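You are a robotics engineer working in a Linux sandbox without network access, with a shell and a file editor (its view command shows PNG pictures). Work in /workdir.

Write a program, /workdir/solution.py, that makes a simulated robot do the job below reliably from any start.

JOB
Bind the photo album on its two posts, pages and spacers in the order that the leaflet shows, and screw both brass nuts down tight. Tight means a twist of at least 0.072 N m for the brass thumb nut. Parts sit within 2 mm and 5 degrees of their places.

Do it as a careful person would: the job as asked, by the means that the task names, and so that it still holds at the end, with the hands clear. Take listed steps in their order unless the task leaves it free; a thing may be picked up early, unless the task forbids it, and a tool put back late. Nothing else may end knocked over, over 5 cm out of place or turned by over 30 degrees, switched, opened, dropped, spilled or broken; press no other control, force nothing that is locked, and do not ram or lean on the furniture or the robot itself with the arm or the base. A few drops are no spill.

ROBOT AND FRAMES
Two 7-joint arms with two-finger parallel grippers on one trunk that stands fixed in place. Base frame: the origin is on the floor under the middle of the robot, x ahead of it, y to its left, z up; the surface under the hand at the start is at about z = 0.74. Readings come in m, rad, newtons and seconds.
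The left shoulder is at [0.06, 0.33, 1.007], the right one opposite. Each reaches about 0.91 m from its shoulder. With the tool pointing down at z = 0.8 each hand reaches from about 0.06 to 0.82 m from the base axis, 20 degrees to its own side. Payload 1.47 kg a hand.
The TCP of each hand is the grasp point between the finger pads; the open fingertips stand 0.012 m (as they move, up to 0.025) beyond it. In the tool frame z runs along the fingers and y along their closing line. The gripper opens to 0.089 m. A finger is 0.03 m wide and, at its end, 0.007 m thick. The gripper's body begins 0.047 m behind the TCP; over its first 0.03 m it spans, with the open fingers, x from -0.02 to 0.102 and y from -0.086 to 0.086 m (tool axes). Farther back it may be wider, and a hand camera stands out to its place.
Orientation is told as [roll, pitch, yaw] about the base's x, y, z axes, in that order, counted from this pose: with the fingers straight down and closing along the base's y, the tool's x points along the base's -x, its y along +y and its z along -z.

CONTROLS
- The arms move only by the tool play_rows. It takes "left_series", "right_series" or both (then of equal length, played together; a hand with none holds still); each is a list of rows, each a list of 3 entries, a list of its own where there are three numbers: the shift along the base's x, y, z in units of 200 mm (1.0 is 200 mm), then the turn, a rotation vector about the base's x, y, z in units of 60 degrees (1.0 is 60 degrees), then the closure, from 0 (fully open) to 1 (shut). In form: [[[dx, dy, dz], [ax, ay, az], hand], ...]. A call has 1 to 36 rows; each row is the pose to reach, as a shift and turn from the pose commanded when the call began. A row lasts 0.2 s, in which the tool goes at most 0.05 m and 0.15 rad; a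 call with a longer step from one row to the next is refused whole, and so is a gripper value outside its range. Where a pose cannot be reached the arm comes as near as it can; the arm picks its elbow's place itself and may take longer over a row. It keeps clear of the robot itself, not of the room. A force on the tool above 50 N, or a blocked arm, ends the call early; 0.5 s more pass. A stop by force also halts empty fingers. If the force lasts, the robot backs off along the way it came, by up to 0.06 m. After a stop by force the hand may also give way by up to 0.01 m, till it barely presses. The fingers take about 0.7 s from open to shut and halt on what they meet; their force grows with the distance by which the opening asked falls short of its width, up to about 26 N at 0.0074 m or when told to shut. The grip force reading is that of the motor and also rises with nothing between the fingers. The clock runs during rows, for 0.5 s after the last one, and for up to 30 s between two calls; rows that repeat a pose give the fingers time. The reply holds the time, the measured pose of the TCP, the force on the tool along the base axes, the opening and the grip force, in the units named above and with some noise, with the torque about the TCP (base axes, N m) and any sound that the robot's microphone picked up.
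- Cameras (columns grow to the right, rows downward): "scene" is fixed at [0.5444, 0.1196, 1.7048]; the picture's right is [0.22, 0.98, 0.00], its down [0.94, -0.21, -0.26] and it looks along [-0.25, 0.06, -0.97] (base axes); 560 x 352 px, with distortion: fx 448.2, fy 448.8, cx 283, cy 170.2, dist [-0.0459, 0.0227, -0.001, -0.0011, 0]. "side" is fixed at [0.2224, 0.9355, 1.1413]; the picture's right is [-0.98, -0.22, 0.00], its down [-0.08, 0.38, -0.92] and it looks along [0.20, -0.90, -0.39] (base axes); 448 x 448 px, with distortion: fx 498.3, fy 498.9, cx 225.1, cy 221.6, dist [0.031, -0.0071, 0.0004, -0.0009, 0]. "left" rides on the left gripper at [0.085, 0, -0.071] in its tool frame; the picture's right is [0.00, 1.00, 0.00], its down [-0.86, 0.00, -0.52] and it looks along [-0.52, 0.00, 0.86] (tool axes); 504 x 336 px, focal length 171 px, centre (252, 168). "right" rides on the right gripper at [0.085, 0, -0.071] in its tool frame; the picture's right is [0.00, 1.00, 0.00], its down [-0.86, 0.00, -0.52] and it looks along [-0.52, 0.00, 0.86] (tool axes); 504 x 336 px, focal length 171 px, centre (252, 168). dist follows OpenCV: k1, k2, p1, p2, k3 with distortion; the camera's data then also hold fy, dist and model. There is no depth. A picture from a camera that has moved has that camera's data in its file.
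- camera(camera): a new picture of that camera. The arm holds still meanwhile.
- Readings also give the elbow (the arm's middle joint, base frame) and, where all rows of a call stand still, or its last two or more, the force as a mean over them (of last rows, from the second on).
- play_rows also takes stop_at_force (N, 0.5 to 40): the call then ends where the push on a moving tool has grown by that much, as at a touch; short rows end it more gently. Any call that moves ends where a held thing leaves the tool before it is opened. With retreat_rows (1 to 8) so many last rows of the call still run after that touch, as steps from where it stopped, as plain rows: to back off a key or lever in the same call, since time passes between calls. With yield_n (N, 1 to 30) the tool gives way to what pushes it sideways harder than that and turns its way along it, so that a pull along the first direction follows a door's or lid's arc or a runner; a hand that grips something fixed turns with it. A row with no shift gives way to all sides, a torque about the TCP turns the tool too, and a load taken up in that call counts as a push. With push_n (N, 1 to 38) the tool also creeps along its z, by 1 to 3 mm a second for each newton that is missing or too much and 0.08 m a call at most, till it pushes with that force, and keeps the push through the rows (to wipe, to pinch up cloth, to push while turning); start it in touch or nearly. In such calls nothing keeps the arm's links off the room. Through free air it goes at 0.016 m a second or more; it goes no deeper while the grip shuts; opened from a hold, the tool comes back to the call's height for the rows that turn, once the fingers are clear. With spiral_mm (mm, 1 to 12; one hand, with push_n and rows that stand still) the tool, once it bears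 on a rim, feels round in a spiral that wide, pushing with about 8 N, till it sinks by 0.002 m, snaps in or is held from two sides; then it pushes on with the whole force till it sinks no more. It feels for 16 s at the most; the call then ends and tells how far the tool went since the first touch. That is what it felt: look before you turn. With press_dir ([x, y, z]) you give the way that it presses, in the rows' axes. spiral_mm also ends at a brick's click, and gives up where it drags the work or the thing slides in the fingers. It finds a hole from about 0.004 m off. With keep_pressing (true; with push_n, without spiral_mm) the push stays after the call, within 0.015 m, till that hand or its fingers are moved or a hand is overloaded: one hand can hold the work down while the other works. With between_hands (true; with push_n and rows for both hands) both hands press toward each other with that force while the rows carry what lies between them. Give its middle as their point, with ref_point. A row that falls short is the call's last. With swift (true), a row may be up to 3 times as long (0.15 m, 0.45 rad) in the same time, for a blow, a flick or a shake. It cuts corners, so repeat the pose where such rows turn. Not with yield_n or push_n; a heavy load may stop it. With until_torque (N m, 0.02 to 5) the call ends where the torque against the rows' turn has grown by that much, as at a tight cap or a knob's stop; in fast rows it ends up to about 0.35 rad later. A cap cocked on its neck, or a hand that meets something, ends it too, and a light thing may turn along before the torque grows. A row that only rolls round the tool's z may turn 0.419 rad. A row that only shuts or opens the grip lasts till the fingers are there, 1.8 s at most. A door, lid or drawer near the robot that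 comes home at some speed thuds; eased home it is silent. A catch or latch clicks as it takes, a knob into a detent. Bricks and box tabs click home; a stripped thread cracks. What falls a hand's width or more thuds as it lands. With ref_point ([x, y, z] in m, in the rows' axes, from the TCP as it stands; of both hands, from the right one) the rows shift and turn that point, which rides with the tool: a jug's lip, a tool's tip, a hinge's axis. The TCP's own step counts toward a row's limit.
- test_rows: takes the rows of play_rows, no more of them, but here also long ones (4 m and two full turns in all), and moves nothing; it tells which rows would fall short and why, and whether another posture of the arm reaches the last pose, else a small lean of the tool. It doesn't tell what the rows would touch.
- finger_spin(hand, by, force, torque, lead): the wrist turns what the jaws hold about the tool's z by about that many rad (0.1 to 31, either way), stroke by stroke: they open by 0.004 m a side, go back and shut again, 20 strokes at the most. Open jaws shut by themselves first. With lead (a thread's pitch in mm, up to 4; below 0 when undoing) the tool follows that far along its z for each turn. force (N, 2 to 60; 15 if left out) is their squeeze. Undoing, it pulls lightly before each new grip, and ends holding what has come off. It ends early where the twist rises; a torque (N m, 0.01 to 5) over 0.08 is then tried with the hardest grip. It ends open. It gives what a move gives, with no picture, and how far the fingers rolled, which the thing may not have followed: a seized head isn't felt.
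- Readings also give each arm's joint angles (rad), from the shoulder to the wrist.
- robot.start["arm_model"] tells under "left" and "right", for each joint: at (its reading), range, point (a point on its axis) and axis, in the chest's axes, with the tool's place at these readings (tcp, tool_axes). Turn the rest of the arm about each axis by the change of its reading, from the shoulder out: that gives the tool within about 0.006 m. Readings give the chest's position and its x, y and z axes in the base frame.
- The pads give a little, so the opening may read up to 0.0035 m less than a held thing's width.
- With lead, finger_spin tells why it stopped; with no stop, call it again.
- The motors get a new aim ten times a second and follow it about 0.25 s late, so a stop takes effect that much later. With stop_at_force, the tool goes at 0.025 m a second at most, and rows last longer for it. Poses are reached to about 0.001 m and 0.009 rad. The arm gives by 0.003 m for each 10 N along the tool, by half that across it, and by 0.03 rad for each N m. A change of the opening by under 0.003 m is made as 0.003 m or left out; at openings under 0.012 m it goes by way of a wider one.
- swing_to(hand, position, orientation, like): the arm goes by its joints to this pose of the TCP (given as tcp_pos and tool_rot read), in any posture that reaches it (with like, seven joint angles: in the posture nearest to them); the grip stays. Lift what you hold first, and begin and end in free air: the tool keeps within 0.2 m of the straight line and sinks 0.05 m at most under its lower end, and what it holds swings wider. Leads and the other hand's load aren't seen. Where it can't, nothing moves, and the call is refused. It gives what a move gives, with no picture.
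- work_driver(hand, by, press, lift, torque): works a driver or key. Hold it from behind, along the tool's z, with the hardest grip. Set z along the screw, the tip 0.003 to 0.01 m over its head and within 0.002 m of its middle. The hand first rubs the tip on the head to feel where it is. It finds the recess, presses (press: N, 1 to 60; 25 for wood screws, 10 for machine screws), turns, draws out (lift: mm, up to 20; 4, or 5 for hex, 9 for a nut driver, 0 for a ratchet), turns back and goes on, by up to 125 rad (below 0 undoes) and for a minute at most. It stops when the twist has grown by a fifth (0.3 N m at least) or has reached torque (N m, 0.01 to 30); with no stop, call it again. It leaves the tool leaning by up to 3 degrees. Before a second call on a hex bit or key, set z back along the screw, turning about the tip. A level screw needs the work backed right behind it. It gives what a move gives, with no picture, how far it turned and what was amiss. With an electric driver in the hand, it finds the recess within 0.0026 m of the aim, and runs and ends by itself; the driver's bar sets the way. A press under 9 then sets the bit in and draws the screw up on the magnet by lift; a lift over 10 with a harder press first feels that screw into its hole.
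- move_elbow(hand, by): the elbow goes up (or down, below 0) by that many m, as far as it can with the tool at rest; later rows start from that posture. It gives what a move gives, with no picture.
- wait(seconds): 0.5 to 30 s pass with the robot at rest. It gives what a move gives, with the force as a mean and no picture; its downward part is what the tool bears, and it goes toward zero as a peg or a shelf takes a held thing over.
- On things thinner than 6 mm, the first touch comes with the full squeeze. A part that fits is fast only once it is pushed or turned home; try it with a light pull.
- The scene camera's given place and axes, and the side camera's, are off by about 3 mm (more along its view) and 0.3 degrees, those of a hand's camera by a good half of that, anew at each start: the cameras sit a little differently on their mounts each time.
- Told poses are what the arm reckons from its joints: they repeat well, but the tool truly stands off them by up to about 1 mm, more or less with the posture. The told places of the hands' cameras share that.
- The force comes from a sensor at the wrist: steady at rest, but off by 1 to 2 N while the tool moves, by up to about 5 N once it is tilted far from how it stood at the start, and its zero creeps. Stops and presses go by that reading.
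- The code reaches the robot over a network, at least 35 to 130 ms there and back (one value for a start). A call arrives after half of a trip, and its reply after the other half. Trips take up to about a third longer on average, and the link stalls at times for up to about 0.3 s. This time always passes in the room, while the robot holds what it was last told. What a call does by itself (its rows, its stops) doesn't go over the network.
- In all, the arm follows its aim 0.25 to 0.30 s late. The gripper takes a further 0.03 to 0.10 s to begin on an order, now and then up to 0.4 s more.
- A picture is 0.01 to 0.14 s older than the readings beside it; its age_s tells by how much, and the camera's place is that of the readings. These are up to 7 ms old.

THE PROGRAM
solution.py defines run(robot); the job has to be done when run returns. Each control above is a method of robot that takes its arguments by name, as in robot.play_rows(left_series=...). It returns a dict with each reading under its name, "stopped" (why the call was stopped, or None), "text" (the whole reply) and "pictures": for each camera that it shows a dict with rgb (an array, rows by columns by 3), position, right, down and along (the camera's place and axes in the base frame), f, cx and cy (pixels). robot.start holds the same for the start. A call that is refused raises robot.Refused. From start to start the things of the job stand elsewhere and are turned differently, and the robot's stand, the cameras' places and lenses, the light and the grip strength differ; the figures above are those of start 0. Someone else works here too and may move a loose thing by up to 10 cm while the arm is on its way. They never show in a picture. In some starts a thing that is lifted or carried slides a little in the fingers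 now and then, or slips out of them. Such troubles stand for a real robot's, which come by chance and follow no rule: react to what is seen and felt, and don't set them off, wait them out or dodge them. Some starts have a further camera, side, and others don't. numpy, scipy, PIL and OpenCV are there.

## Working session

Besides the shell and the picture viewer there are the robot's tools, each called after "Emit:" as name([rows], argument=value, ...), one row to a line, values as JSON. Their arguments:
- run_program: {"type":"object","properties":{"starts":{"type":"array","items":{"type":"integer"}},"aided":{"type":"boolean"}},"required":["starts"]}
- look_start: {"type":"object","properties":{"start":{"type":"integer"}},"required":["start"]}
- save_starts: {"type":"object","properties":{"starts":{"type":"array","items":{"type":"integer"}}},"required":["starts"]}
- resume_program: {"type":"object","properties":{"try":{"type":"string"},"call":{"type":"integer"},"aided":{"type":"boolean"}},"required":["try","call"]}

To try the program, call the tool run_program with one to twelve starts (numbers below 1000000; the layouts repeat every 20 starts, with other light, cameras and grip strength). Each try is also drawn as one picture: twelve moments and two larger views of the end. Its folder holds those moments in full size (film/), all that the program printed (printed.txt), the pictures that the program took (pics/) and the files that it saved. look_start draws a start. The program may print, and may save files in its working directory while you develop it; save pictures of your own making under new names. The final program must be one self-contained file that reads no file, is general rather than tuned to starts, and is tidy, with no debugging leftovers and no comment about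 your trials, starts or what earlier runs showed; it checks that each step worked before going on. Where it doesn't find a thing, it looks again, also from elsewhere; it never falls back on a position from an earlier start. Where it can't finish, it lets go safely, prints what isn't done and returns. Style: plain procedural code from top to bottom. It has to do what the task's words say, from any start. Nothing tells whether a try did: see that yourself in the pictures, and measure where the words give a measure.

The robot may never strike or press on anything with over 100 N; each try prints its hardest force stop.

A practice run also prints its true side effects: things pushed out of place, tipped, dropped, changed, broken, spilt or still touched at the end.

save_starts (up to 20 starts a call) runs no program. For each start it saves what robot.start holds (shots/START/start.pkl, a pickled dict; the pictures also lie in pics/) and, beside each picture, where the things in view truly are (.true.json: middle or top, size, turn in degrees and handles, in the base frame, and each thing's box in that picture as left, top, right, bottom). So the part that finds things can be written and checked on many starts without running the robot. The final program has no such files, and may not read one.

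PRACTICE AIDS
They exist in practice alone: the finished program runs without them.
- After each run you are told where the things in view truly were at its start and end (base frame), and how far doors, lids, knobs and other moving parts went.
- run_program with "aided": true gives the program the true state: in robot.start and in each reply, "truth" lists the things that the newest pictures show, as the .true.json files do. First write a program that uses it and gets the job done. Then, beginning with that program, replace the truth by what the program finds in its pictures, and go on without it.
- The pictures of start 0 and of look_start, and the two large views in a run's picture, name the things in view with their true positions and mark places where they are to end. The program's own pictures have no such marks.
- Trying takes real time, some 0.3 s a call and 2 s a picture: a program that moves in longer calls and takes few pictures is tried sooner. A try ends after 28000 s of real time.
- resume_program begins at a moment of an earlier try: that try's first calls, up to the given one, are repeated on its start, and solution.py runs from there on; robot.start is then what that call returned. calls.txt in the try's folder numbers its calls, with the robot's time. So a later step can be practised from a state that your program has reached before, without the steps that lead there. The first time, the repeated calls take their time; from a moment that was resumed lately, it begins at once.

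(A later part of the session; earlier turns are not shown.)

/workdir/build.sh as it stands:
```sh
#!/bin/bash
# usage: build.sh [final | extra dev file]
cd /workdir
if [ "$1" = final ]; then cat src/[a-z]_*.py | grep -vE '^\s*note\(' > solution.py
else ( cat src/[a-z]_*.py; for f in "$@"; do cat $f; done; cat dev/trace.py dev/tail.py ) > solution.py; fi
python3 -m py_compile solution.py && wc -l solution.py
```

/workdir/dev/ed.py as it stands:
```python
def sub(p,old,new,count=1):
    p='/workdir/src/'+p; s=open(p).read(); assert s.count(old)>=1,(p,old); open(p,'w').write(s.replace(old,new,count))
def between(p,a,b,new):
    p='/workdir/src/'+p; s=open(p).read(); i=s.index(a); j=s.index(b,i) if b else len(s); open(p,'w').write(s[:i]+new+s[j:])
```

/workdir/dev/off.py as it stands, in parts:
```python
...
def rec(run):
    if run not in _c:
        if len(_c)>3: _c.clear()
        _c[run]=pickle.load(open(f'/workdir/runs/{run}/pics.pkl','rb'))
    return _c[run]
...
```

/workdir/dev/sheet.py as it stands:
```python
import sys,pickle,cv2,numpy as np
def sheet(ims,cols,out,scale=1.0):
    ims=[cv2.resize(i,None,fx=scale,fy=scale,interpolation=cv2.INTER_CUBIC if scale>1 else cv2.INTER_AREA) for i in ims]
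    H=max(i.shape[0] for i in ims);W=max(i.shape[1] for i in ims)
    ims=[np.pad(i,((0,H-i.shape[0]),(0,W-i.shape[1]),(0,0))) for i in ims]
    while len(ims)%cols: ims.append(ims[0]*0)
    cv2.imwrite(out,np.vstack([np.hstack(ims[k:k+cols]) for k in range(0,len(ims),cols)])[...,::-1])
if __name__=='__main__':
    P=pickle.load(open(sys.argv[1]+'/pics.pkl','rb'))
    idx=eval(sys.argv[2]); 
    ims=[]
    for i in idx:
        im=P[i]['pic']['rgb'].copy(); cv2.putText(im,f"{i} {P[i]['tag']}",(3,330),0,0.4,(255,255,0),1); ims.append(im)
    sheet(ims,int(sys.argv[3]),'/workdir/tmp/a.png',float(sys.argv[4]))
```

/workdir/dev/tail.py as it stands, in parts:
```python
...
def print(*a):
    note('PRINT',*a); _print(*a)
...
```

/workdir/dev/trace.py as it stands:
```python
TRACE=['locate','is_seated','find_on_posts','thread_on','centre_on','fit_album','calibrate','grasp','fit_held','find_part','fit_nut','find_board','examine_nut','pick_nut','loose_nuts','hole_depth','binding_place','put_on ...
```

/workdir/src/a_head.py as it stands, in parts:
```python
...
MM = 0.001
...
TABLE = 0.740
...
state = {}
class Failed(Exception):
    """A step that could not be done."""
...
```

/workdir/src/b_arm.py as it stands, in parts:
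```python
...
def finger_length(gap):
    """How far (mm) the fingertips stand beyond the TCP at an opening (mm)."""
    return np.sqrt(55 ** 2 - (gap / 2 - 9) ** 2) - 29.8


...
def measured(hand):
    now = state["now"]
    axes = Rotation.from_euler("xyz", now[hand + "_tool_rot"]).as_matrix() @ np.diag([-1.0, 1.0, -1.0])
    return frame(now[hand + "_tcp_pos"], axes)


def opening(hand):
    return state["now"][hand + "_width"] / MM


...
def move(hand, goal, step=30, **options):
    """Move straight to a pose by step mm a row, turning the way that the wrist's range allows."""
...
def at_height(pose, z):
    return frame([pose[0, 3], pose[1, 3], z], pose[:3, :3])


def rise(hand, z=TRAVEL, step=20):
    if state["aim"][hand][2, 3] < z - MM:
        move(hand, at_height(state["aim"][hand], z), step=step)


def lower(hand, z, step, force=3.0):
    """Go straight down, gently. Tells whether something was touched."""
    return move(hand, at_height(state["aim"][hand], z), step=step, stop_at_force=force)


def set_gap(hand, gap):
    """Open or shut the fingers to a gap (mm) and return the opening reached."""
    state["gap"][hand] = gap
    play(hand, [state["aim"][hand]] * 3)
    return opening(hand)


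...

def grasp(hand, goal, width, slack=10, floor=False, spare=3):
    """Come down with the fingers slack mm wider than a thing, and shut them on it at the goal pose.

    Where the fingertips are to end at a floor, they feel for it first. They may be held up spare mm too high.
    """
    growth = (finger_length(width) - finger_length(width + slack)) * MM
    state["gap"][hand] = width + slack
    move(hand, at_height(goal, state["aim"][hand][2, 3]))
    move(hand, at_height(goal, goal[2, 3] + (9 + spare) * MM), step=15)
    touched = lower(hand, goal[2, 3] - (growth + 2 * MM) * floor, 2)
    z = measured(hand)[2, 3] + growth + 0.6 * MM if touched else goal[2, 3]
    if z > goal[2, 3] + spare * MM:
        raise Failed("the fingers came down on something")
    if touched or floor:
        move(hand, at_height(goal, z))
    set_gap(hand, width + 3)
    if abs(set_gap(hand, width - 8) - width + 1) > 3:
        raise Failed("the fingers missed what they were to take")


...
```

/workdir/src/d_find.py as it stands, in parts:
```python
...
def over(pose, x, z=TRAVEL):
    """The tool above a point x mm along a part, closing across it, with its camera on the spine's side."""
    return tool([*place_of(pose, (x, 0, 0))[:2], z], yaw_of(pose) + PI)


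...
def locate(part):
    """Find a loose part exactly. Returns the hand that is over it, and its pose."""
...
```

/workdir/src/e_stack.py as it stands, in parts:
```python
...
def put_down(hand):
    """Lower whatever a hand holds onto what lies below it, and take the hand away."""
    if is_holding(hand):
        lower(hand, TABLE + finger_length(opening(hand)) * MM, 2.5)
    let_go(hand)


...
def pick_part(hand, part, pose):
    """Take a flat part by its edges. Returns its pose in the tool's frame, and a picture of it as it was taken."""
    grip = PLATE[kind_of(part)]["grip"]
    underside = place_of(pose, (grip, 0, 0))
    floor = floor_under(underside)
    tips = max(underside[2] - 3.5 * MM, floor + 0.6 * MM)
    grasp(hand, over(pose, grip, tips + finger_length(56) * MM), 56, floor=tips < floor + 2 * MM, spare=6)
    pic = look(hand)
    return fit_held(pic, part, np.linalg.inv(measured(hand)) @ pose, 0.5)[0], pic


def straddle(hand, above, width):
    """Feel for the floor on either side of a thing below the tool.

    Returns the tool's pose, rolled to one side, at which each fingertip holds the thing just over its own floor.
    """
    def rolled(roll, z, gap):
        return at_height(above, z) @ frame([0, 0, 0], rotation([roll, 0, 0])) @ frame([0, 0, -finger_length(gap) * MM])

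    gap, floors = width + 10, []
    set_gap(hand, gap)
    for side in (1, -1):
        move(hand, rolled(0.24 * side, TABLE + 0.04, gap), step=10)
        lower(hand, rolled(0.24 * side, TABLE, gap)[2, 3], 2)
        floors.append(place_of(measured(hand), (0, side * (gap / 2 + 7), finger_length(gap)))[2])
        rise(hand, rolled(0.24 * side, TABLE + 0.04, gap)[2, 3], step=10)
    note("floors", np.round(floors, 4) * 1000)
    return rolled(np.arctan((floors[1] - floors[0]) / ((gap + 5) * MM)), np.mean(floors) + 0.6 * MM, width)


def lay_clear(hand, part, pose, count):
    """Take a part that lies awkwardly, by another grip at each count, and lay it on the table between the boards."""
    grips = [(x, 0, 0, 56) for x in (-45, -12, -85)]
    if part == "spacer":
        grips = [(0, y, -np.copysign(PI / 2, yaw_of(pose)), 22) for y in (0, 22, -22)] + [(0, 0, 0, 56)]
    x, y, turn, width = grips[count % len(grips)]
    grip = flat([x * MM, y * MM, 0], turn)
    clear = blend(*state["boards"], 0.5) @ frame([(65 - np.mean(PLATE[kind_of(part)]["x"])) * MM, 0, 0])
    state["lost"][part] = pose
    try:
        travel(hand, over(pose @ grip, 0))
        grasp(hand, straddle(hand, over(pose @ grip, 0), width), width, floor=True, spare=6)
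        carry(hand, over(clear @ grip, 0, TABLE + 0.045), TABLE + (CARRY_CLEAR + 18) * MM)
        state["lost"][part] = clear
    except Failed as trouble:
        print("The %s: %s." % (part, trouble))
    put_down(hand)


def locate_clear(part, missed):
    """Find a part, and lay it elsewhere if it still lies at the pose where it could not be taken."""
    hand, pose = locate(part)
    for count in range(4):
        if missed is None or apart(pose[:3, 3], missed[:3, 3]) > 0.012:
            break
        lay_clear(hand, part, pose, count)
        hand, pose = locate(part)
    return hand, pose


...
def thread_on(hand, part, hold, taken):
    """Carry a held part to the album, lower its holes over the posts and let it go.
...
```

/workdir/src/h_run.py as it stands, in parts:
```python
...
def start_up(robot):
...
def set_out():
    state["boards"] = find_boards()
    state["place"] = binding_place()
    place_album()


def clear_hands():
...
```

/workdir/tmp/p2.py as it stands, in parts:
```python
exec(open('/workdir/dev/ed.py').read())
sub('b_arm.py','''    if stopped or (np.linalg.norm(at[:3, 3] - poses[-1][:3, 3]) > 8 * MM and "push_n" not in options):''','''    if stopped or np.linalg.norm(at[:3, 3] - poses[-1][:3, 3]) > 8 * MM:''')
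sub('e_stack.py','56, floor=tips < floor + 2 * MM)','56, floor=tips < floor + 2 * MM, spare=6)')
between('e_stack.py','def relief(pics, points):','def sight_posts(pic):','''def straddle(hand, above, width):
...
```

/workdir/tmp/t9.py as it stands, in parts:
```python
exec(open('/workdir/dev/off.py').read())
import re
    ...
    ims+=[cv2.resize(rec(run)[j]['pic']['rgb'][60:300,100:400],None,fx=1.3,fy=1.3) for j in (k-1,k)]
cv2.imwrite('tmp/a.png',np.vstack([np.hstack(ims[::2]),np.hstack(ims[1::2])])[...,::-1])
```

```bash
cd /workdir; python3 - <<'EOF'
exec(open('/workdir/dev/off.py').read())
ims=[]
for run,ks in (('037_start23',[25,27,28,30,32,45,50,52]),('037_start20',[33,35,38,45])):
    for k in ks:
        im=rec(run)[k]['pic']['rgb'][40:240,110:400].copy(); cv2.putText(im,f"{run[-2:]} {k}",(3,190),0,0.45,(255,255,0),1); ims.append(im)
sheet(ims,4,'tmp/a.png',1.3)
EOF
grep -nE "centre_on|find_part \[|# find " runs/037_start23/log.txt | grep "#" | sed -n 22,36p | cut -c1-200
```

```text
201:# centre_on ['left', 'spacer'] -> (pic, [464.9, 176.7, 748.0] yaw -0.0 lean 0.0)
204:# find spacer [463.2, 176.5, 739.8] yaw 1.9 lean 0.3 0.9695121951219512
205:# find_part ['left', 'spacer'] -> [463.2, 176.5, 739.8] yaw 1.9 lean 0.3 | true [463.0, 176.0, 741.0] yaw 2.0 lean 0.0 tilt 0
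227:# centre_on ['left', 'spacer'] -> (pic, [369.4, 127.7, 748.0] yaw -7.5 lean 0.0)
230:# find spacer [367.5, 127.9, 740.6] yaw -5.9 lean 0.1 0.9817073170731707
231:# find_part ['left', 'spacer'] -> [367.5, 127.9, 740.6] yaw -5.9 lean 0.1 | true [367.0, 128.0, 741.0] yaw -6.0 lean 0.0 tilt 0
244:# centre_on ['left', 'spacer'] -> (pic, [369.4, 127.8, 748.0] yaw -7.5 lean 0.0)
247:# find spacer [367.3, 127.8, 740.0] yaw -6.0 lean 0.0 0.9878048780487805
248:# find_part ['left', 'spacer'] -> [367.3, 127.8, 740.0] yaw -6.0 lean 0.0 | true [367.0, 128.0, 741.0] yaw -6.0 lean 0.0 tilt 0
275:# centre_on ['left', 'spacer'] -> None
276:# find_part ['left', 'spacer'] -> None
283:# centre_on ['left', 'spacer'] -> (pic, [494.5, 27.5, 755.8] yaw -0.0 lean 0.0)
286:# find spacer [494.4, 27.8, 756.1] yaw 2.3 lean 0.7 0.9207317073170732
287:# find_part ['left', 'spacer'] -> [494.4, 27.8, 756.1] yaw 2.3 lean 0.7 | true [494.0, 28.0, 757.0] yaw 2.0 lean 0.0 tilt 0
300:# centre_on ['left', 'spacer'] -> (pic, [492.9, 27.3, 748.0] yaw -0.0 lean 0.0)
```

View /workdir/tmp/a.png

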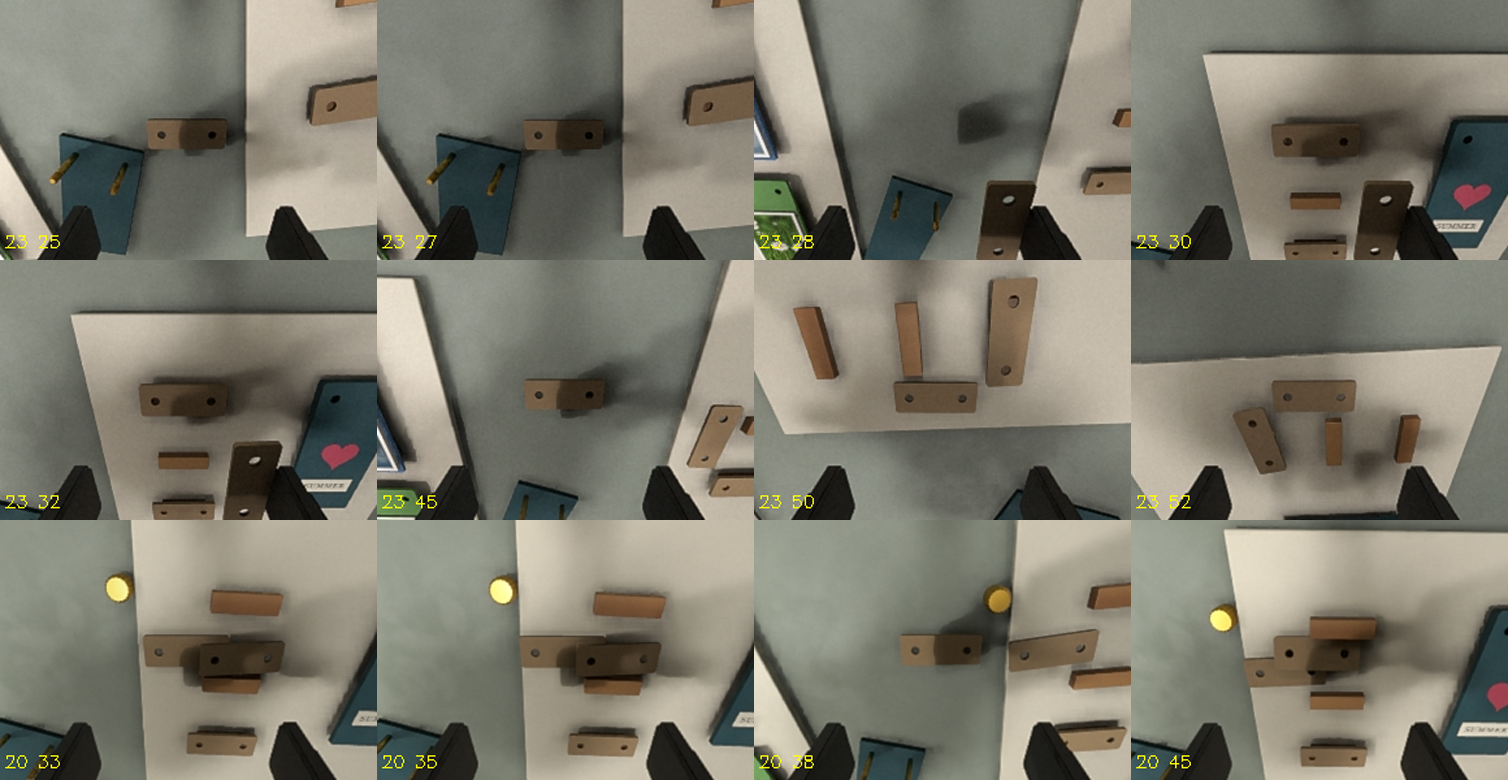

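```bash
cd /workdir; cat > dev/e11.py <<'EOF'


def run(robot):
    start_up(robot)
    set_out()
    for part in ('blue','cover'):
        hand,pose=locate(part)
        lay_clear(hand,part,pose,0)
        for off,x,sq in ((0.6,-12,8),(0,-12,8),(-0.4,-12,8),(-0.8,-12,8),(-1.3,-12,8),(-2,-12,8),(-0.4,-12,4),(0.6,-12,4),(-0.4,-45,8),(-0.4,0,8),(-1,0,8)):
            hand,pose=locate(part)
            goal=over(pose,x,TABLE+(finger_length(56))*MM)
            state["gap"][hand]=66
            move(hand,at_height(goal,state["aim"][hand][2,3])); move(hand,at_height(goal,goal[2,3]+0.012),step=15)
            t=lower(hand,goal[2,3]-0.005,2); z0=measured(hand)[2,3]
            move(hand,at_height(goal,z0+(2.1+off)*MM))
            set_gap(hand,59); z1=measured(hand)[2,3]; f1=state["now"][hand+"_ft_force"][2]
            w=set_gap(hand,56-sq); z2=measured(hand)[2,3]; f2=state["now"][hand+"_ft_force"][2]
            rise(hand,z2+0.02)
            print(part,off,x,sq,t,'z %.1f %.1f %.1f'%(z0*1e3,z1*1e3,z2*1e3),'F',f1,f2,'w %.1f %.1f'%(w,opening(hand)),'g',state["now"][hand+"_grasp_force"])
            put_down(hand); state["lost"][part]=pose
            if part=='cover' and off<-0.3: break
        if part=='blue':
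            hand,pose=locate(part); hold,pic=pick_part(hand,part,pose); thread_on(hand,part,hold,pic); state["stack"].append(part)
    clear_hands()
EOF
./build.sh dev/e11.py
```

```text
1689 solution.py
```

Emit:
run_program(starts=[20,24], aided=true)

```text
start 20: the program ran to its end; ended at 480 s after 307 calls; force stops 0; side effects: none; picture: runs/038_start20/film.png
truly, at the start (base frame, m): album back middle [0.398, 0.178, 0.76], turned 65.0 degrees; lake page middle [0.453, 0.33, 0.759], turned -90.0 degrees; spacer strip middle [0.48, 0.025, 0.757], turned -90.0 degrees; poppies page middle [0.317, 0.44, 0.759], turned -90.0 degrees; spacer strip middle [0.425, 0.025, 0.757], turned -90.0 degrees; sunset page middle [0.453, 0.44, 0.759], turned -90.0 degrees; spacer strip middle [0.37, 0.025, 0.757], turned -90.0 degrees; daisies page middle [0.317, 0.33, 0.759], turned -90.0 degrees; album cover middle [0.435, -0.09, 0.756], turned -90.0 degrees; brass thumb nut middle [0.304, -0.053, 0.754], turned -146.0 degrees; brass thumb nut middle [0.484, 0.099, 0.746], turned -150.0 degrees; album page board middle [0.39, 0.385, 0.748], turned -90.0 degrees; album cover board middle [0.39, -0.035, 0.748], turned -90.0 degrees; cardboard base middle [0.411, -0.249, 0.745], turned 81.0 degrees; photo album leaflet middle [0.675, 0.189, 0.873], turned -97.0 degrees
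truly, at the end (base frame, m): album back middle [0.311, 0.207, 0.76], turned -109.0 degrees; lake page middle [0.306, 0.209, 0.749], turned -109.0 degrees; spacer strip middle [0.48, 0.025, 0.757], turned -90.0 degrees; poppies page middle [0.317, 0.44, 0.759], turned -90.0 degrees; spacer strip middle [0.425, 0.025, 0.757], turned -90.0 degrees; sunset page middle [0.453, 0.44, 0.759], turned -90.0 degrees; spacer strip middle [0.37, 0.025, 0.757], turned -90.0 degrees; daisies page middle [0.317, 0.33, 0.759], turned -90.0 degrees; album cover middle [0.454, 0.175, 0.742], turned -89.0 degrees; brass thumb nut middle [0.304, -0.053, 0.754], turned -146.0 degrees; brass thumb nut middle [0.484, 0.099, 0.746], turned -150.0 degrees; cardboard base middle [0.411, -0.249, 0.745], turned 81.0 degrees; album page board middle [0.39, 0.385, 0.748], turned -90.0 degrees; album cover board middle [0.39, -0.035, 0.748], turned -90.0 degrees; photo album leaflet middle [0.675, 0.189, 0.873], turned -97.0 degrees
blue 0.6 -12 8 True z 759.9 762.3 765.0 F 0.0 4.7 w 52.0 52.0 g 18.1
blue 0 -12 8 True z 759.6 761.8 761.9 F 0.3 0.3 w 56.0 56.0 g 22.0
blue -0.4 -12 8 True z 759.6 761.7 761.9 F 0.1 2.8 w 56.5 56.0 g 21.9
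blue -0.8 -12 8 True z 759.6 761.0 762.0 F 1.7 3.1 w 56.5 56.5 g 21.5
blue -1.3 -12 8 True z 759.9 761.3 762.0 F 1.1 4.3 w 56.0 56.0 g 21.1
blue -2 -12 8 True z 759.6 761.2 761.9 F 3.1 4.3 w 56.0 56.0 g 22.0
blue -0.4 -12 4 True z 759.7 761.8 762.0 F 0.0 2.5 w 56.0 56.0 g 18.5
blue 0.6 -12 4 True z 759.8 762.4 764.8 F -0.2 4.7 w 52.0 52.0 g 0.8
blue -0.4 -45 8 True z 759.7 761.8 762.3 F 0.1 3.3 w 56.0 56.0 g 21.4
blue -0.4 0 8 True z 759.7 761.7 761.8 F 0.1 0.5 w 56.0 56.0 g 21.6
blue -1 0 8 True z 759.6 761.1 761.9 F 1.6 3.0 w 56.0 56.0 g 21.4
cover 0.6 -12 8 True z 759.6 762.0 762.0 F 0.2 0.2 w 56.0 56.0 g 21.8
cover 0 -12 8 True z 759.8 761.5 761.9 F 0.2 0.3 w 56.0 56.0 g 22.5
cover -0.4 -12 8 True z 759.7 761.7 761.8 F 0.2 0.7 w 56.0 56.0 g 21.7
clock 480 cpu 36 pics 45

start 24: the program ran to its end; ended at 277 s after 191 calls; force stops 0; side effects: none; picture: runs/038_start24/film.png
truly, at the start (base frame, m): album back middle [0.567, 0.129, 0.76], turned -54.0 degrees; lake page middle [0.603, 0.28, 0.759], turned -90.0 degrees; spacer strip middle [0.644, -0.026, 0.757], turned -91.0 degrees; poppies page middle [0.467, 0.39, 0.759], turned -90.0 degrees; spacer strip middle [0.589, -0.026, 0.757], turned -91.0 degrees; sunset page middle [0.603, 0.39, 0.759], turned -90.0 degrees; spacer strip middle [0.534, -0.025, 0.757], turned -91.0 degrees; daisies page middle [0.467, 0.28, 0.759], turned -90.0 degrees; album cover middle [0.598, -0.141, 0.756], turned -91.0 degrees; brass thumb nut middle [0.403, -0.121, 0.747], turned -81.0 degrees; brass thumb nut middle [0.475, -0.07, 0.754], turned -179.0 degrees; cardboard base middle [0.55, -0.3, 0.745], turned 95.0 degrees; album cover board middle [0.554, -0.086, 0.748], turned -91.0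 degrees; album page board middle [0.54, 0.335, 0.748], turned -90.0 degrees
truly, at the end (base frame, m): album back middle [0.462, 0.157, 0.76], turned -110.0 degrees; lake page middle [0.606, 0.098, 0.743], turned -94.0 degrees; spacer strip middle [0.644, -0.026, 0.757], turned -91.0 degrees; poppies page middle [0.467, 0.39, 0.759], turned -90.0 degrees; spacer strip middle [0.589, -0.026, 0.757], turned -91.0 degrees; sunset page middle [0.603, 0.39, 0.759], turned -90.0 degrees; spacer strip middle [0.534, -0.025, 0.757], turned -91.0 degrees; daisies page middle [0.467, 0.28, 0.759], turned -90.0 degrees; album cover middle [0.598, -0.141, 0.756], turned -91.0 degrees; brass thumb nut middle [0.403, -0.121, 0.747], turned -81.0 degrees; brass thumb nut middle [0.475, -0.07, 0.754], turned -179.0 degrees; album cover board middle [0.554, -0.086, 0.748], turned -91.0 degrees; cardboard base middle [0.55, -0.3, 0.745], turned 95.0 degrees; photo album leaflet middle [0.855, 0.218, 0.873], turned -103.0 degrees; album page board middle [0.54, 0.335, 0.748], turned -90.0 degrees
blue 0.6 -12 8 True z 759.8 762.5 765.1 F -0.2 4.5 w 52.1 52.1 g 18.3
blue 0 -12 8 True z 759.6 761.8 764.0 F 0.1 3.5 w 54.1 54.1 g 21.2
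blue -0.4 -12 8 True z 759.7 761.7 763.8 F 0.0 4.5 w 54.1 54.1 g 21.6
blue -0.8 -12 8 True z 759.6 761.0 761.7 F 1.3 2.3 w 56.1 56.1 g 27.2
blue -1.3 -12 8 True z 759.5 761.0 761.7 F 1.0 2.6 w 56.4 56.4 g 27.5
blue -2 -12 8 True z 759.5 761.0 761.9 F 2.6 4.2 w 56.1 56.1 g 27.5
blue -0.4 -12 4 True z 759.6 761.7 761.9 F 0.4 1.8 w 56.1 56.1 g 18.6
blue 0.6 -12 4 True z 759.5 761.6 764.0 F 0.1 3.6 w 54.1 54.1 g 17.4
blue -0.4 -45 8 True z 759.3 761.7 762.0 F -0.1 2.6 w 56.1 56.1 g 27.1
Traceback (most recent call last):
  File "solution.py", line 1684, in run
    try: _run(_Proxy(robot))
         ~~~~^^^^^^^^^^^^^^^
  File "solution.py", line 1593, in run
    rise(hand,z2+0.02)
    ~~~~^^^^^^^^^^^^^^
  File "solution.py", line 280, in rise
    move(hand, at_height(state["aim"][hand], z), step=step)
    ~~~~^^^^^^^^^^^^^^^^^^^^^^^^^^^^^^^^^^^^^^^^^^^^^^^^^^^
  File "solution.py", line 270, in move
    return any(play(hand, poses[first:first + batch] + [goal] * (first + batch >= count), **options)
  File "solution.py", line 270, in <genexpr>
    return any(play(hand, poses[first:first + batch] + [goal] * (first + batch >= count), **options)
               ~~~~^^^^^^^^^^^^^^^^^^^^^^^^^^^^^^^^^^^^^^^^^^^^^^^^^^^^^^^^^^^^^^^^^^^^^^^^^^^^^^^^^
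  File "solution.py", line 252, in play
    raise Failed(stopped or "the %s arm fell short" % hand)
<run_path>.Failed: stopped in row 3 (left hand): the held thing left the tool; the commanded pose is now the measured one

clock 277 cpu 24 pics 29
```

```bash
cd /workdir; cat > tmp/p3.py <<'EOF'
exec(open('/workdir/dev/ed.py').read())
between('b_arm.py','def grasp(hand','    set_gap(hand, width + 3)','''def grasp(hand, goal, width, slack=10, floor=False, spare=3):
    """Come down with the fingers slack mm wider than a thing, and shut them on it at the goal pose.

    Fingertips that are to end on a floor feel for it, and bear on it lightly so as not to ride up over a thin edge.
    They may be held up spare mm too high.
    """
    growth = (finger_length(width) - finger_length(width + slack)) * MM
    state["gap"][hand] = width + slack
    move(hand, at_height(goal, state["aim"][hand][2, 3]))
    move(hand, at_height(goal, goal[2, 3] + (9 + spare) * MM), step=15)
    if lower(hand, goal[2, 3] - (growth + 4 * MM) * floor, 2) or floor:
        z = measured(hand)[2, 3] + growth
        if z > goal[2, 3] + spare * MM:
            raise Failed("the fingers came down on something")
        move(hand, at_height(goal, z - 1.2 * MM))
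''')
sub('e_stack.py','max(underside[2] - 3.5 * MM, floor + 0.6 * MM)','max(underside[2] - 3.5 * MM, floor)')
sub('e_stack.py','np.mean(floors) + 0.6 * MM, width)','np.mean(floors), width)')
sub('e_stack.py','holds the thing just over its own floor','stands on its own floor')
sub('e_stack.py','for y in (0, 22, -22)] + [(0, 0, 0, 56)]','for y in (0, 28, -28)]\n        grips += [(x, 0, 0, 56) for x in (17, -17)]')
sub('e_stack.py','for count in range(4):\n        if missed','for count in range(5):\n        if missed')
EOF
python3 tmp/p3.py; sed -i 's/_SEED=0; _N=9; _PARTS=.*/_SEED=1; _N=9; _PARTS=("blue","orange","green","red","spacer","spacer","cover","cover")/' dev/e10.py; ./build.sh dev/e10.py
```

```text
1703 solution.py
```

Emit:
run_program(starts=[24,25,26,27,28,29], aided=true)

```text
start 24: the program ran to its end; ended at 369 s after 266 calls; force stops 0; side effects: none; picture: runs/039_start24/film.png
truly, at the start (base frame, m): album back middle [0.567, 0.129, 0.76], turned -54.0 degrees; lake page middle [0.603, 0.28, 0.759], turned -90.0 degrees; spacer strip middle [0.644, -0.026, 0.757], turned -91.0 degrees; poppies page middle [0.467, 0.39, 0.759], turned -90.0 degrees; spacer strip middle [0.589, -0.026, 0.757], turned -91.0 degrees; sunset page middle [0.603, 0.39, 0.759], turned -90.0 degrees; spacer strip middle [0.534, -0.025, 0.757], turned -91.0 degrees; daisies page middle [0.467, 0.28, 0.759], turned -90.0 degrees; album cover middle [0.598, -0.141, 0.756], turned -91.0 degrees; brass thumb nut middle [0.403, -0.121, 0.747], turned -81.0 degrees; brass thumb nut middle [0.475, -0.07, 0.754], turned -179.0 degrees; cardboard base middle [0.55, -0.3, 0.745], turned 95.0 degrees; album cover board middle [0.554, -0.086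, 0.748], turned -91.0 degrees; album page board middle [0.54, 0.335, 0.748], turned -90.0 degrees
truly, at the end (base frame, m): album back middle [0.47, 0.17, 0.76], turned -88.0 degrees; lake page middle [0.478, 0.214, 0.751], turned -79.0 degrees; spacer strip middle [0.644, -0.026, 0.757], turned -91.0 degrees; poppies page middle [0.467, 0.39, 0.759], turned -90.0 degrees; spacer strip middle [0.589, -0.026, 0.757], turned -91.0 degrees; sunset page middle [0.603, 0.39, 0.759], turned -90.0 degrees; spacer strip middle [0.534, -0.025, 0.757], turned -91.0 degrees; daisies page middle [0.466, 0.269, 0.759], turned -79.0 degrees; album cover middle [0.598, -0.141, 0.756], turned -91.0 degrees; brass thumb nut middle [0.403, -0.121, 0.747], turned -81.0 degrees; brass thumb nut middle [0.475, -0.07, 0.754], turned -179.0 degrees; cardboard base middle [0.55, -0.3, 0.745], turned 95.0 degrees; album page board middle [0.54, 0.335, 0.748], turned -90.0 degrees; album cover board middle [0.554, -0.086, 0.748], turned -91.0 degrees
The album: stopped in row 6 (left hand): the held thing left the tool; the commanded pose is now the measured one.
stopped in row 5 (left hand): the held thing left the tool; the commanded pose is now the measured one
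the fingers came down on something
The blue: stopped in row 3 (left hand): the held thing left the tool; the commanded pose is now the measured one.
the fingers came down on something
the fingers came down on something
stopped in row 6 (left hand): the held thing left the tool; the commanded pose is now the measured one
the fingers missed what they were to take
the fingers missed what they were to take
the fingers came down on something
blue o o xRxRo xRo o xxx
clock 369 cpu 29 pics 47

start 25: the program ran to its end; ended at 513 s after 348 calls; force stops 0; side effects: none; picture: runs/039_start25/film.png
truly, at the start (base frame, m): album back middle [0.45, 0.171, 0.76], turned 42.0 degrees; lake page middle [0.503, 0.33, 0.759], turned -90.0 degrees; spacer strip middle [0.535, 0.023, 0.757], turned -89.0 degrees; poppies page middle [0.367, 0.44, 0.759], turned -90.0 degrees; spacer strip middle [0.48, 0.022, 0.757], turned -89.0 degrees; sunset page middle [0.503, 0.44, 0.759], turned -90.0 degrees; spacer strip middle [0.425, 0.021, 0.757], turned -89.0 degrees; daisies page middle [0.367, 0.33, 0.759], turned -90.0 degrees; album cover middle [0.491, -0.093, 0.756], turned -89.0 degrees; brass thumb nut middle [0.314, 0.024, 0.754], turned -80.0 degrees; brass thumb nut middle [0.361, -0.16, 0.754], turned -138.0 degrees; cardboard base middle [0.488, -0.25, 0.745], turned 89.0 degrees; album cover board middle [0.446, -0.039, 0.748], turned -89.0 degrees; album page board middle [0.44, 0.385, 0.748], turned -90.0 degrees; photo album leaflet middle [0.757, 0.08, 0.873], turned -105.0 degrees
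truly, at the end (base frame, m): album back middle [0.359, 0.202, 0.76], turned -110.0 degrees; lake page middle [0.503, 0.33, 0.759], turned -90.0 degrees; spacer strip middle [0.502, 0.165, 0.751], turned -86.0 degrees; poppies page middle [0.367, 0.44, 0.759], turned -90.0 degrees; spacer strip middle [0.401, 0.159, 0.757], turned -103.0 degrees; sunset page middle [0.503, 0.44, 0.759], turned -90.0 degrees; spacer strip middle [0.424, 0.021, 0.757], turned -89.0 degrees; daisies page middle [0.367, 0.33, 0.759], turned -90.0 degrees; album cover middle [0.491, -0.093, 0.756], turned -89.0 degrees; brass thumb nut middle [0.313, 0.024, 0.754], turned -80.0 degrees; brass thumb nut middle [0.361, -0.16, 0.754], turned -138.0 degrees; cardboard base middle [0.488, -0.25, 0.745], turned 89.0 degrees; album page board middle [0.44, 0.385, 0.748], turned -90.0 degrees; album cover board middle [0.445, -0.039, 0.748], turned -89.0 degrees
the fingers came down on something
The spacer: the fingers missed what they were to take.
the fingers came down on something
stopped in row 6 (left hand): the held thing left the tool; the commanded pose is now the measured one
the fingers came down on something
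The spacer: stopped in row 5 (left hand): the held thing left the tool; the commanded pose is now the measured one.
the fingers came down on something
spacer o xRRo xRo o o xRo xRo o o
clock 512 cpu 16 pics 57

start 26: the program ran to its end; ended at 626 s after 414 calls; force stops 0; side effects: none; picture: runs/039_start26/film.png
truly, at the start (base frame, m): album back middle [0.382, 0.179, 0.76], turned -123.0 degrees; lake page middle [0.453, 0.33, 0.759], turned -90.0 degrees; spacer strip middle [0.48, 0.025, 0.757], turned -90.0 degrees; poppies page middle [0.317, 0.44, 0.759], turned -90.0 degrees; spacer strip middle [0.425, 0.025, 0.757], turned -90.0 degrees; sunset page middle [0.453, 0.44, 0.759], turned -90.0 degrees; spacer strip middle [0.37, 0.025, 0.757], turned -90.0 degrees; daisies page middle [0.317, 0.33, 0.759], turned -90.0 degrees; album cover middle [0.435, -0.09, 0.756], turned -90.0 degrees; brass thumb nut middle [0.339, 0.012, 0.754], turned 92.0 degrees; brass thumb nut middle [0.308, -0.039, 0.754], turned -5.0 degrees; album cover board middle [0.39, -0.035, 0.748], turned -90.0 degrees; cardboard base middle [0.451, -0.241, 0.745], turned 87.0 degrees; album page board middle [0.39, 0.385, 0.748], turned -90.0 degrees; photo album leaflet middle [0.712, 0.139, 0.873], turned -81.0 degrees
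truly, at the end (base frame, m): album back middle [0.309, 0.2, 0.76], turned -112.0 degrees; lake page middle [0.453, 0.33, 0.759], turned -90.0 degrees; spacer strip middle [0.446, 0.061, 0.749], turned -92.0 degrees; poppies page middle [0.317, 0.44, 0.759], turned -90.0 degrees; spacer strip middle [0.433, 0.029, 0.759], turned -90.0 degrees; sunset page middle [0.453, 0.44, 0.759], turned -90.0 degrees; spacer strip middle [0.449, 0.063, 0.752], turned -96.0 degrees; daisies page middle [0.317, 0.33, 0.759], turned -90.0 degrees; album cover middle [0.435, -0.09, 0.756], turned -90.0 degrees; brass thumb nut middle [0.339, 0.012, 0.754], turned 92.0 degrees; brass thumb nut middle [0.308, -0.039, 0.754], turned -5.0 degrees; cardboard base middle [0.451, -0.241, 0.745], turned 87.0 degrees; album page board middle [0.39, 0.385, 0.748], turned -90.0 degrees; album cover board middle [0.39, -0.035, 0.748], turned -90.0 degrees
The album: stopped in row 4 (left hand): the held thing left the tool; the commanded pose is now the measured one.
the fingers came down on something
The spacer: stopped in row 5 (left hand): the held thing left the tool; the commanded pose is now the measured one.
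the fingers came down on something
the fingers came down on something
the fingers missed what they were to take
The spacer: the fingers missed what they were to take.
The spacer: the fingers missed what they were to take.
The spacer: stopped in row 6 (left hand): the held thing left the tool; the commanded pose is now the measured one.
the fingers came down on something
spacer o o o xRo xRo xRo xRRRo o xRo
clock 626 cpu 19 pics 62

start 27: the program ran to its end; ended at 662 s after 431 calls; force stops 0; side effects: none; picture: runs/039_start27/film.png
truly, at the start (base frame, m): album back middle [0.442, 0.12, 0.76], turned -83.0 degrees; lake page middle [0.553, 0.28, 0.759], turned -90.0 degrees; spacer strip middle [0.578, -0.021, 0.757], turned -87.0 degrees; poppies page middle [0.417, 0.39, 0.759], turned -90.0 degrees; spacer strip middle [0.523, -0.024, 0.757], turned -87.0 degrees; sunset page middle [0.553, 0.39, 0.759], turned -90.0 degrees; spacer strip middle [0.468, -0.027, 0.757], turned -87.0 degrees; daisies page middle [0.417, 0.28, 0.759], turned -90.0 degrees; album cover middle [0.539, -0.138, 0.756], turned -87.0 degrees; brass thumb nut middle [0.536, -0.083, 0.754], turned 169.0 degrees; brass thumb nut middle [0.432, -0.174, 0.754], turned -129.0 degrees; cardboard base middle [0.44, -0.296, 0.745], turned 90.0 degrees; album cover board middle [0.491, -0.086, 0.748], turned -87.0 degrees; album page board middle [0.49, 0.335, 0.748], turned -90.0 degrees; photo album leaflet middle [0.776, 0.136, 0.873], turned -89.0 degrees
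truly, at the end (base frame, m): album back middle [0.427, 0.186, 0.76], turned -89.0 degrees; lake page middle [0.42, 0.24, 0.751], turned -90.0 degrees; spacer strip middle [0.578, -0.021, 0.757], turned -87.0 degrees; poppies page middle [0.417, 0.398, 0.759], turned -90.0 degrees; spacer strip middle [0.523, -0.024, 0.757], turned -87.0 degrees; sunset page middle [0.553, 0.398, 0.759], turned -90.0 degrees; spacer strip middle [0.468, -0.027, 0.757], turned -87.0 degrees; daisies page middle [0.415, 0.292, 0.759], turned -90.0 degrees; album cover middle [0.539, -0.138, 0.756], turned -87.0 degrees; brass thumb nut middle [0.536, -0.083, 0.754], turned 169.0 degrees; brass thumb nut middle [0.432, -0.174, 0.754], turned -129.0 degrees; cardboard base middle [0.44, -0.296, 0.745], turned 90.0 degrees; album page board middle [0.49, 0.343, 0.748], turned -90.0 degrees; album cover board middle [0.491, -0.086, 0.748], turned -87.0 degrees
the fingers came down on something
the fingers came down on something
the fingers missed what they were to take
the fingers missed what they were to take
the fingers came down on something
The blue: the fingers missed what they were to take.
The blue: the fingers missed what they were to take.
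the fingers came down on something
blue o xRo xRo o xRo xxRRx
clock 662 cpu 52 pics 101

start 28: the program ran to its end; ended at 595 s after 403 calls; force stops 0; side effects: none; picture: runs/039_start28/film.png
truly, at the start (base frame, m): album back middle [0.535, 0.196, 0.76], turned -98.0 degrees; lake page middle [0.553, 0.33, 0.759], turned -90.0 degrees; spacer strip middle [0.58, 0.025, 0.757], turned -90.0 degrees; poppies page middle [0.417, 0.44, 0.759], turned -90.0 degrees; spacer strip middle [0.525, 0.025, 0.757], turned -90.0 degrees; sunset page middle [0.553, 0.44, 0.759], turned -90.0 degrees; spacer strip middle [0.47, 0.025, 0.757], turned -90.0 degrees; daisies page middle [0.417, 0.33, 0.759], turned -90.0 degrees; album cover middle [0.535, -0.09, 0.756], turned -90.0 degrees; brass thumb nut middle [0.487, -0.033, 0.754], turned 131.0 degrees; brass thumb nut middle [0.378, -0.158, 0.754], turned -140.0 degrees; album cover board middle [0.49, -0.035, 0.748], turned -90.0 degrees; cardboard base middle [0.532, -0.249, 0.745], turned 84.0 degrees; album page board middle [0.49, 0.385, 0.748], turned -90.0 degrees; photo album leaflet middle [0.784, 0.092, 0.873], turned -94.0 degrees
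truly, at the end (base frame, m): album back middle [0.415, 0.209, 0.76], turned -115.0 degrees; lake page middle [0.508, 0.304, 0.76], turned -93.0 degrees; spacer strip middle [0.58, 0.025, 0.757], turned -90.0 degrees; poppies page middle [0.417, 0.442, 0.759], turned -90.0 degrees; spacer strip middle [0.525, 0.025, 0.757], turned -90.0 degrees; sunset page middle [0.553, 0.442, 0.759], turned -90.0 degrees; spacer strip middle [0.47, 0.025, 0.757], turned -90.0 degrees; daisies page middle [0.418, 0.333, 0.759], turned -90.0 degrees; album cover middle [0.535, -0.09, 0.756], turned -90.0 degrees; brass thumb nut middle [0.487, -0.033, 0.754], turned 131.0 degrees; brass thumb nut middle [0.378, -0.158, 0.754], turned -140.0 degrees; cardboard base middle [0.532, -0.249, 0.745], turned 84.0 degrees; album page board middle [0.49, 0.387, 0.748], turned -90.0 degrees; album cover board middle [0.49, -0.035, 0.748], turned -90.0 degrees
the fingers came down on something
the fingers came down on something
the fingers came down on something
The blue: the fingers missed what they were to take.
the fingers came down on something
the fingers came down on something
The blue: the fingers missed what they were to take.
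the fingers came down on something
blue o xRo o xRo o xRxRo xRRo xRo o
clock 595 cpu 47 pics 60

start 29: the program ran to its end; ended at 563 s after 373 calls; force stops 0; side effects: none; picture: runs/039_start29/film.png
truly, at the start (base frame, m): album back middle [0.48, 0.055, 0.76], turned 80.0 degrees; lake page middle [0.503, 0.23, 0.759], turned -90.0 degrees; spacer strip middle [0.53, -0.075, 0.757], turned -90.0 degrees; poppies page middle [0.367, 0.34, 0.759], turned -90.0 degrees; spacer strip middle [0.475, -0.075, 0.757], turned -90.0 degrees; sunset page middle [0.503, 0.34, 0.759], turned -90.0 degrees; spacer strip middle [0.42, -0.075, 0.757], turned -90.0 degrees; daisies page middle [0.367, 0.23, 0.759], turned -90.0 degrees; album cover middle [0.485, -0.19, 0.756], turned -90.0 degrees; brass thumb nut middle [0.328, -0.095, 0.754], turned 142.0 degrees; brass thumb nut middle [0.379, -0.282, 0.746], turned -167.0 degrees; cardboard base middle [0.447, -0.348, 0.745], turned 93.0 degrees; photo album leaflet middle [0.72, 0.016, 0.873], turned -89.0 degrees; album cover board middle [0.44, -0.135, 0.748], turned -90.0 degrees; album page board middle [0.44, 0.285, 0.748], turned -90.0 degrees
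truly, at the end (base frame, m): album back middle [0.364, 0.109, 0.76], turned -111.0 degrees; lake page middle [0.503, 0.23, 0.759], turned -90.0 degrees; spacer strip middle [0.53, -0.075, 0.757], turned -90.0 degrees; poppies page middle [0.356, 0.292, 0.751], turned -93.0 degrees; spacer strip middle [0.475, -0.075, 0.757], turned -90.0 degrees; sunset page middle [0.503, 0.34, 0.759], turned -90.0 degrees; spacer strip middle [0.42, -0.075, 0.757], turned -90.0 degrees; daisies page middle [0.367, 0.228, 0.759], turned -96.0 degrees; album cover middle [0.485, -0.19, 0.756], turned -90.0 degrees; brass thumb nut middle [0.328, -0.095, 0.754], turned 142.0 degrees; brass thumb nut middle [0.379, -0.282, 0.746], turned -167.0 degrees; cardboard base middle [0.447, -0.348, 0.745], turned 93.0 degrees; album cover board middle [0.44, -0.135, 0.748], turned -90.0 degrees; album page board middle [0.44, 0.285, 0.748], turned -90.0 degrees
the fingers missed what they were to take
the fingers came down on something
The red: stopped in row 3 (left hand): the held thing left the tool; the commanded pose is now the measured one.
the fingers came down on something
The red: the fingers missed what they were to take.
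The red: stopped in row 3 (left hand): the held thing left the tool; the commanded pose is now the measured one.
The red: the fingers missed what they were to take.
the fingers came down on something
The red: the fingers missed what they were to take.
The red: the fingers missed what they were to take.
The red: the fingers missed what they were to take.
The red: the fingers missed what they were to take.
The red: the fingers missed what they were to take.
the fingers came down on something
red o xRo xRRo xRRRxRRRRRx
clock 563 cpu 41 pics 49
```

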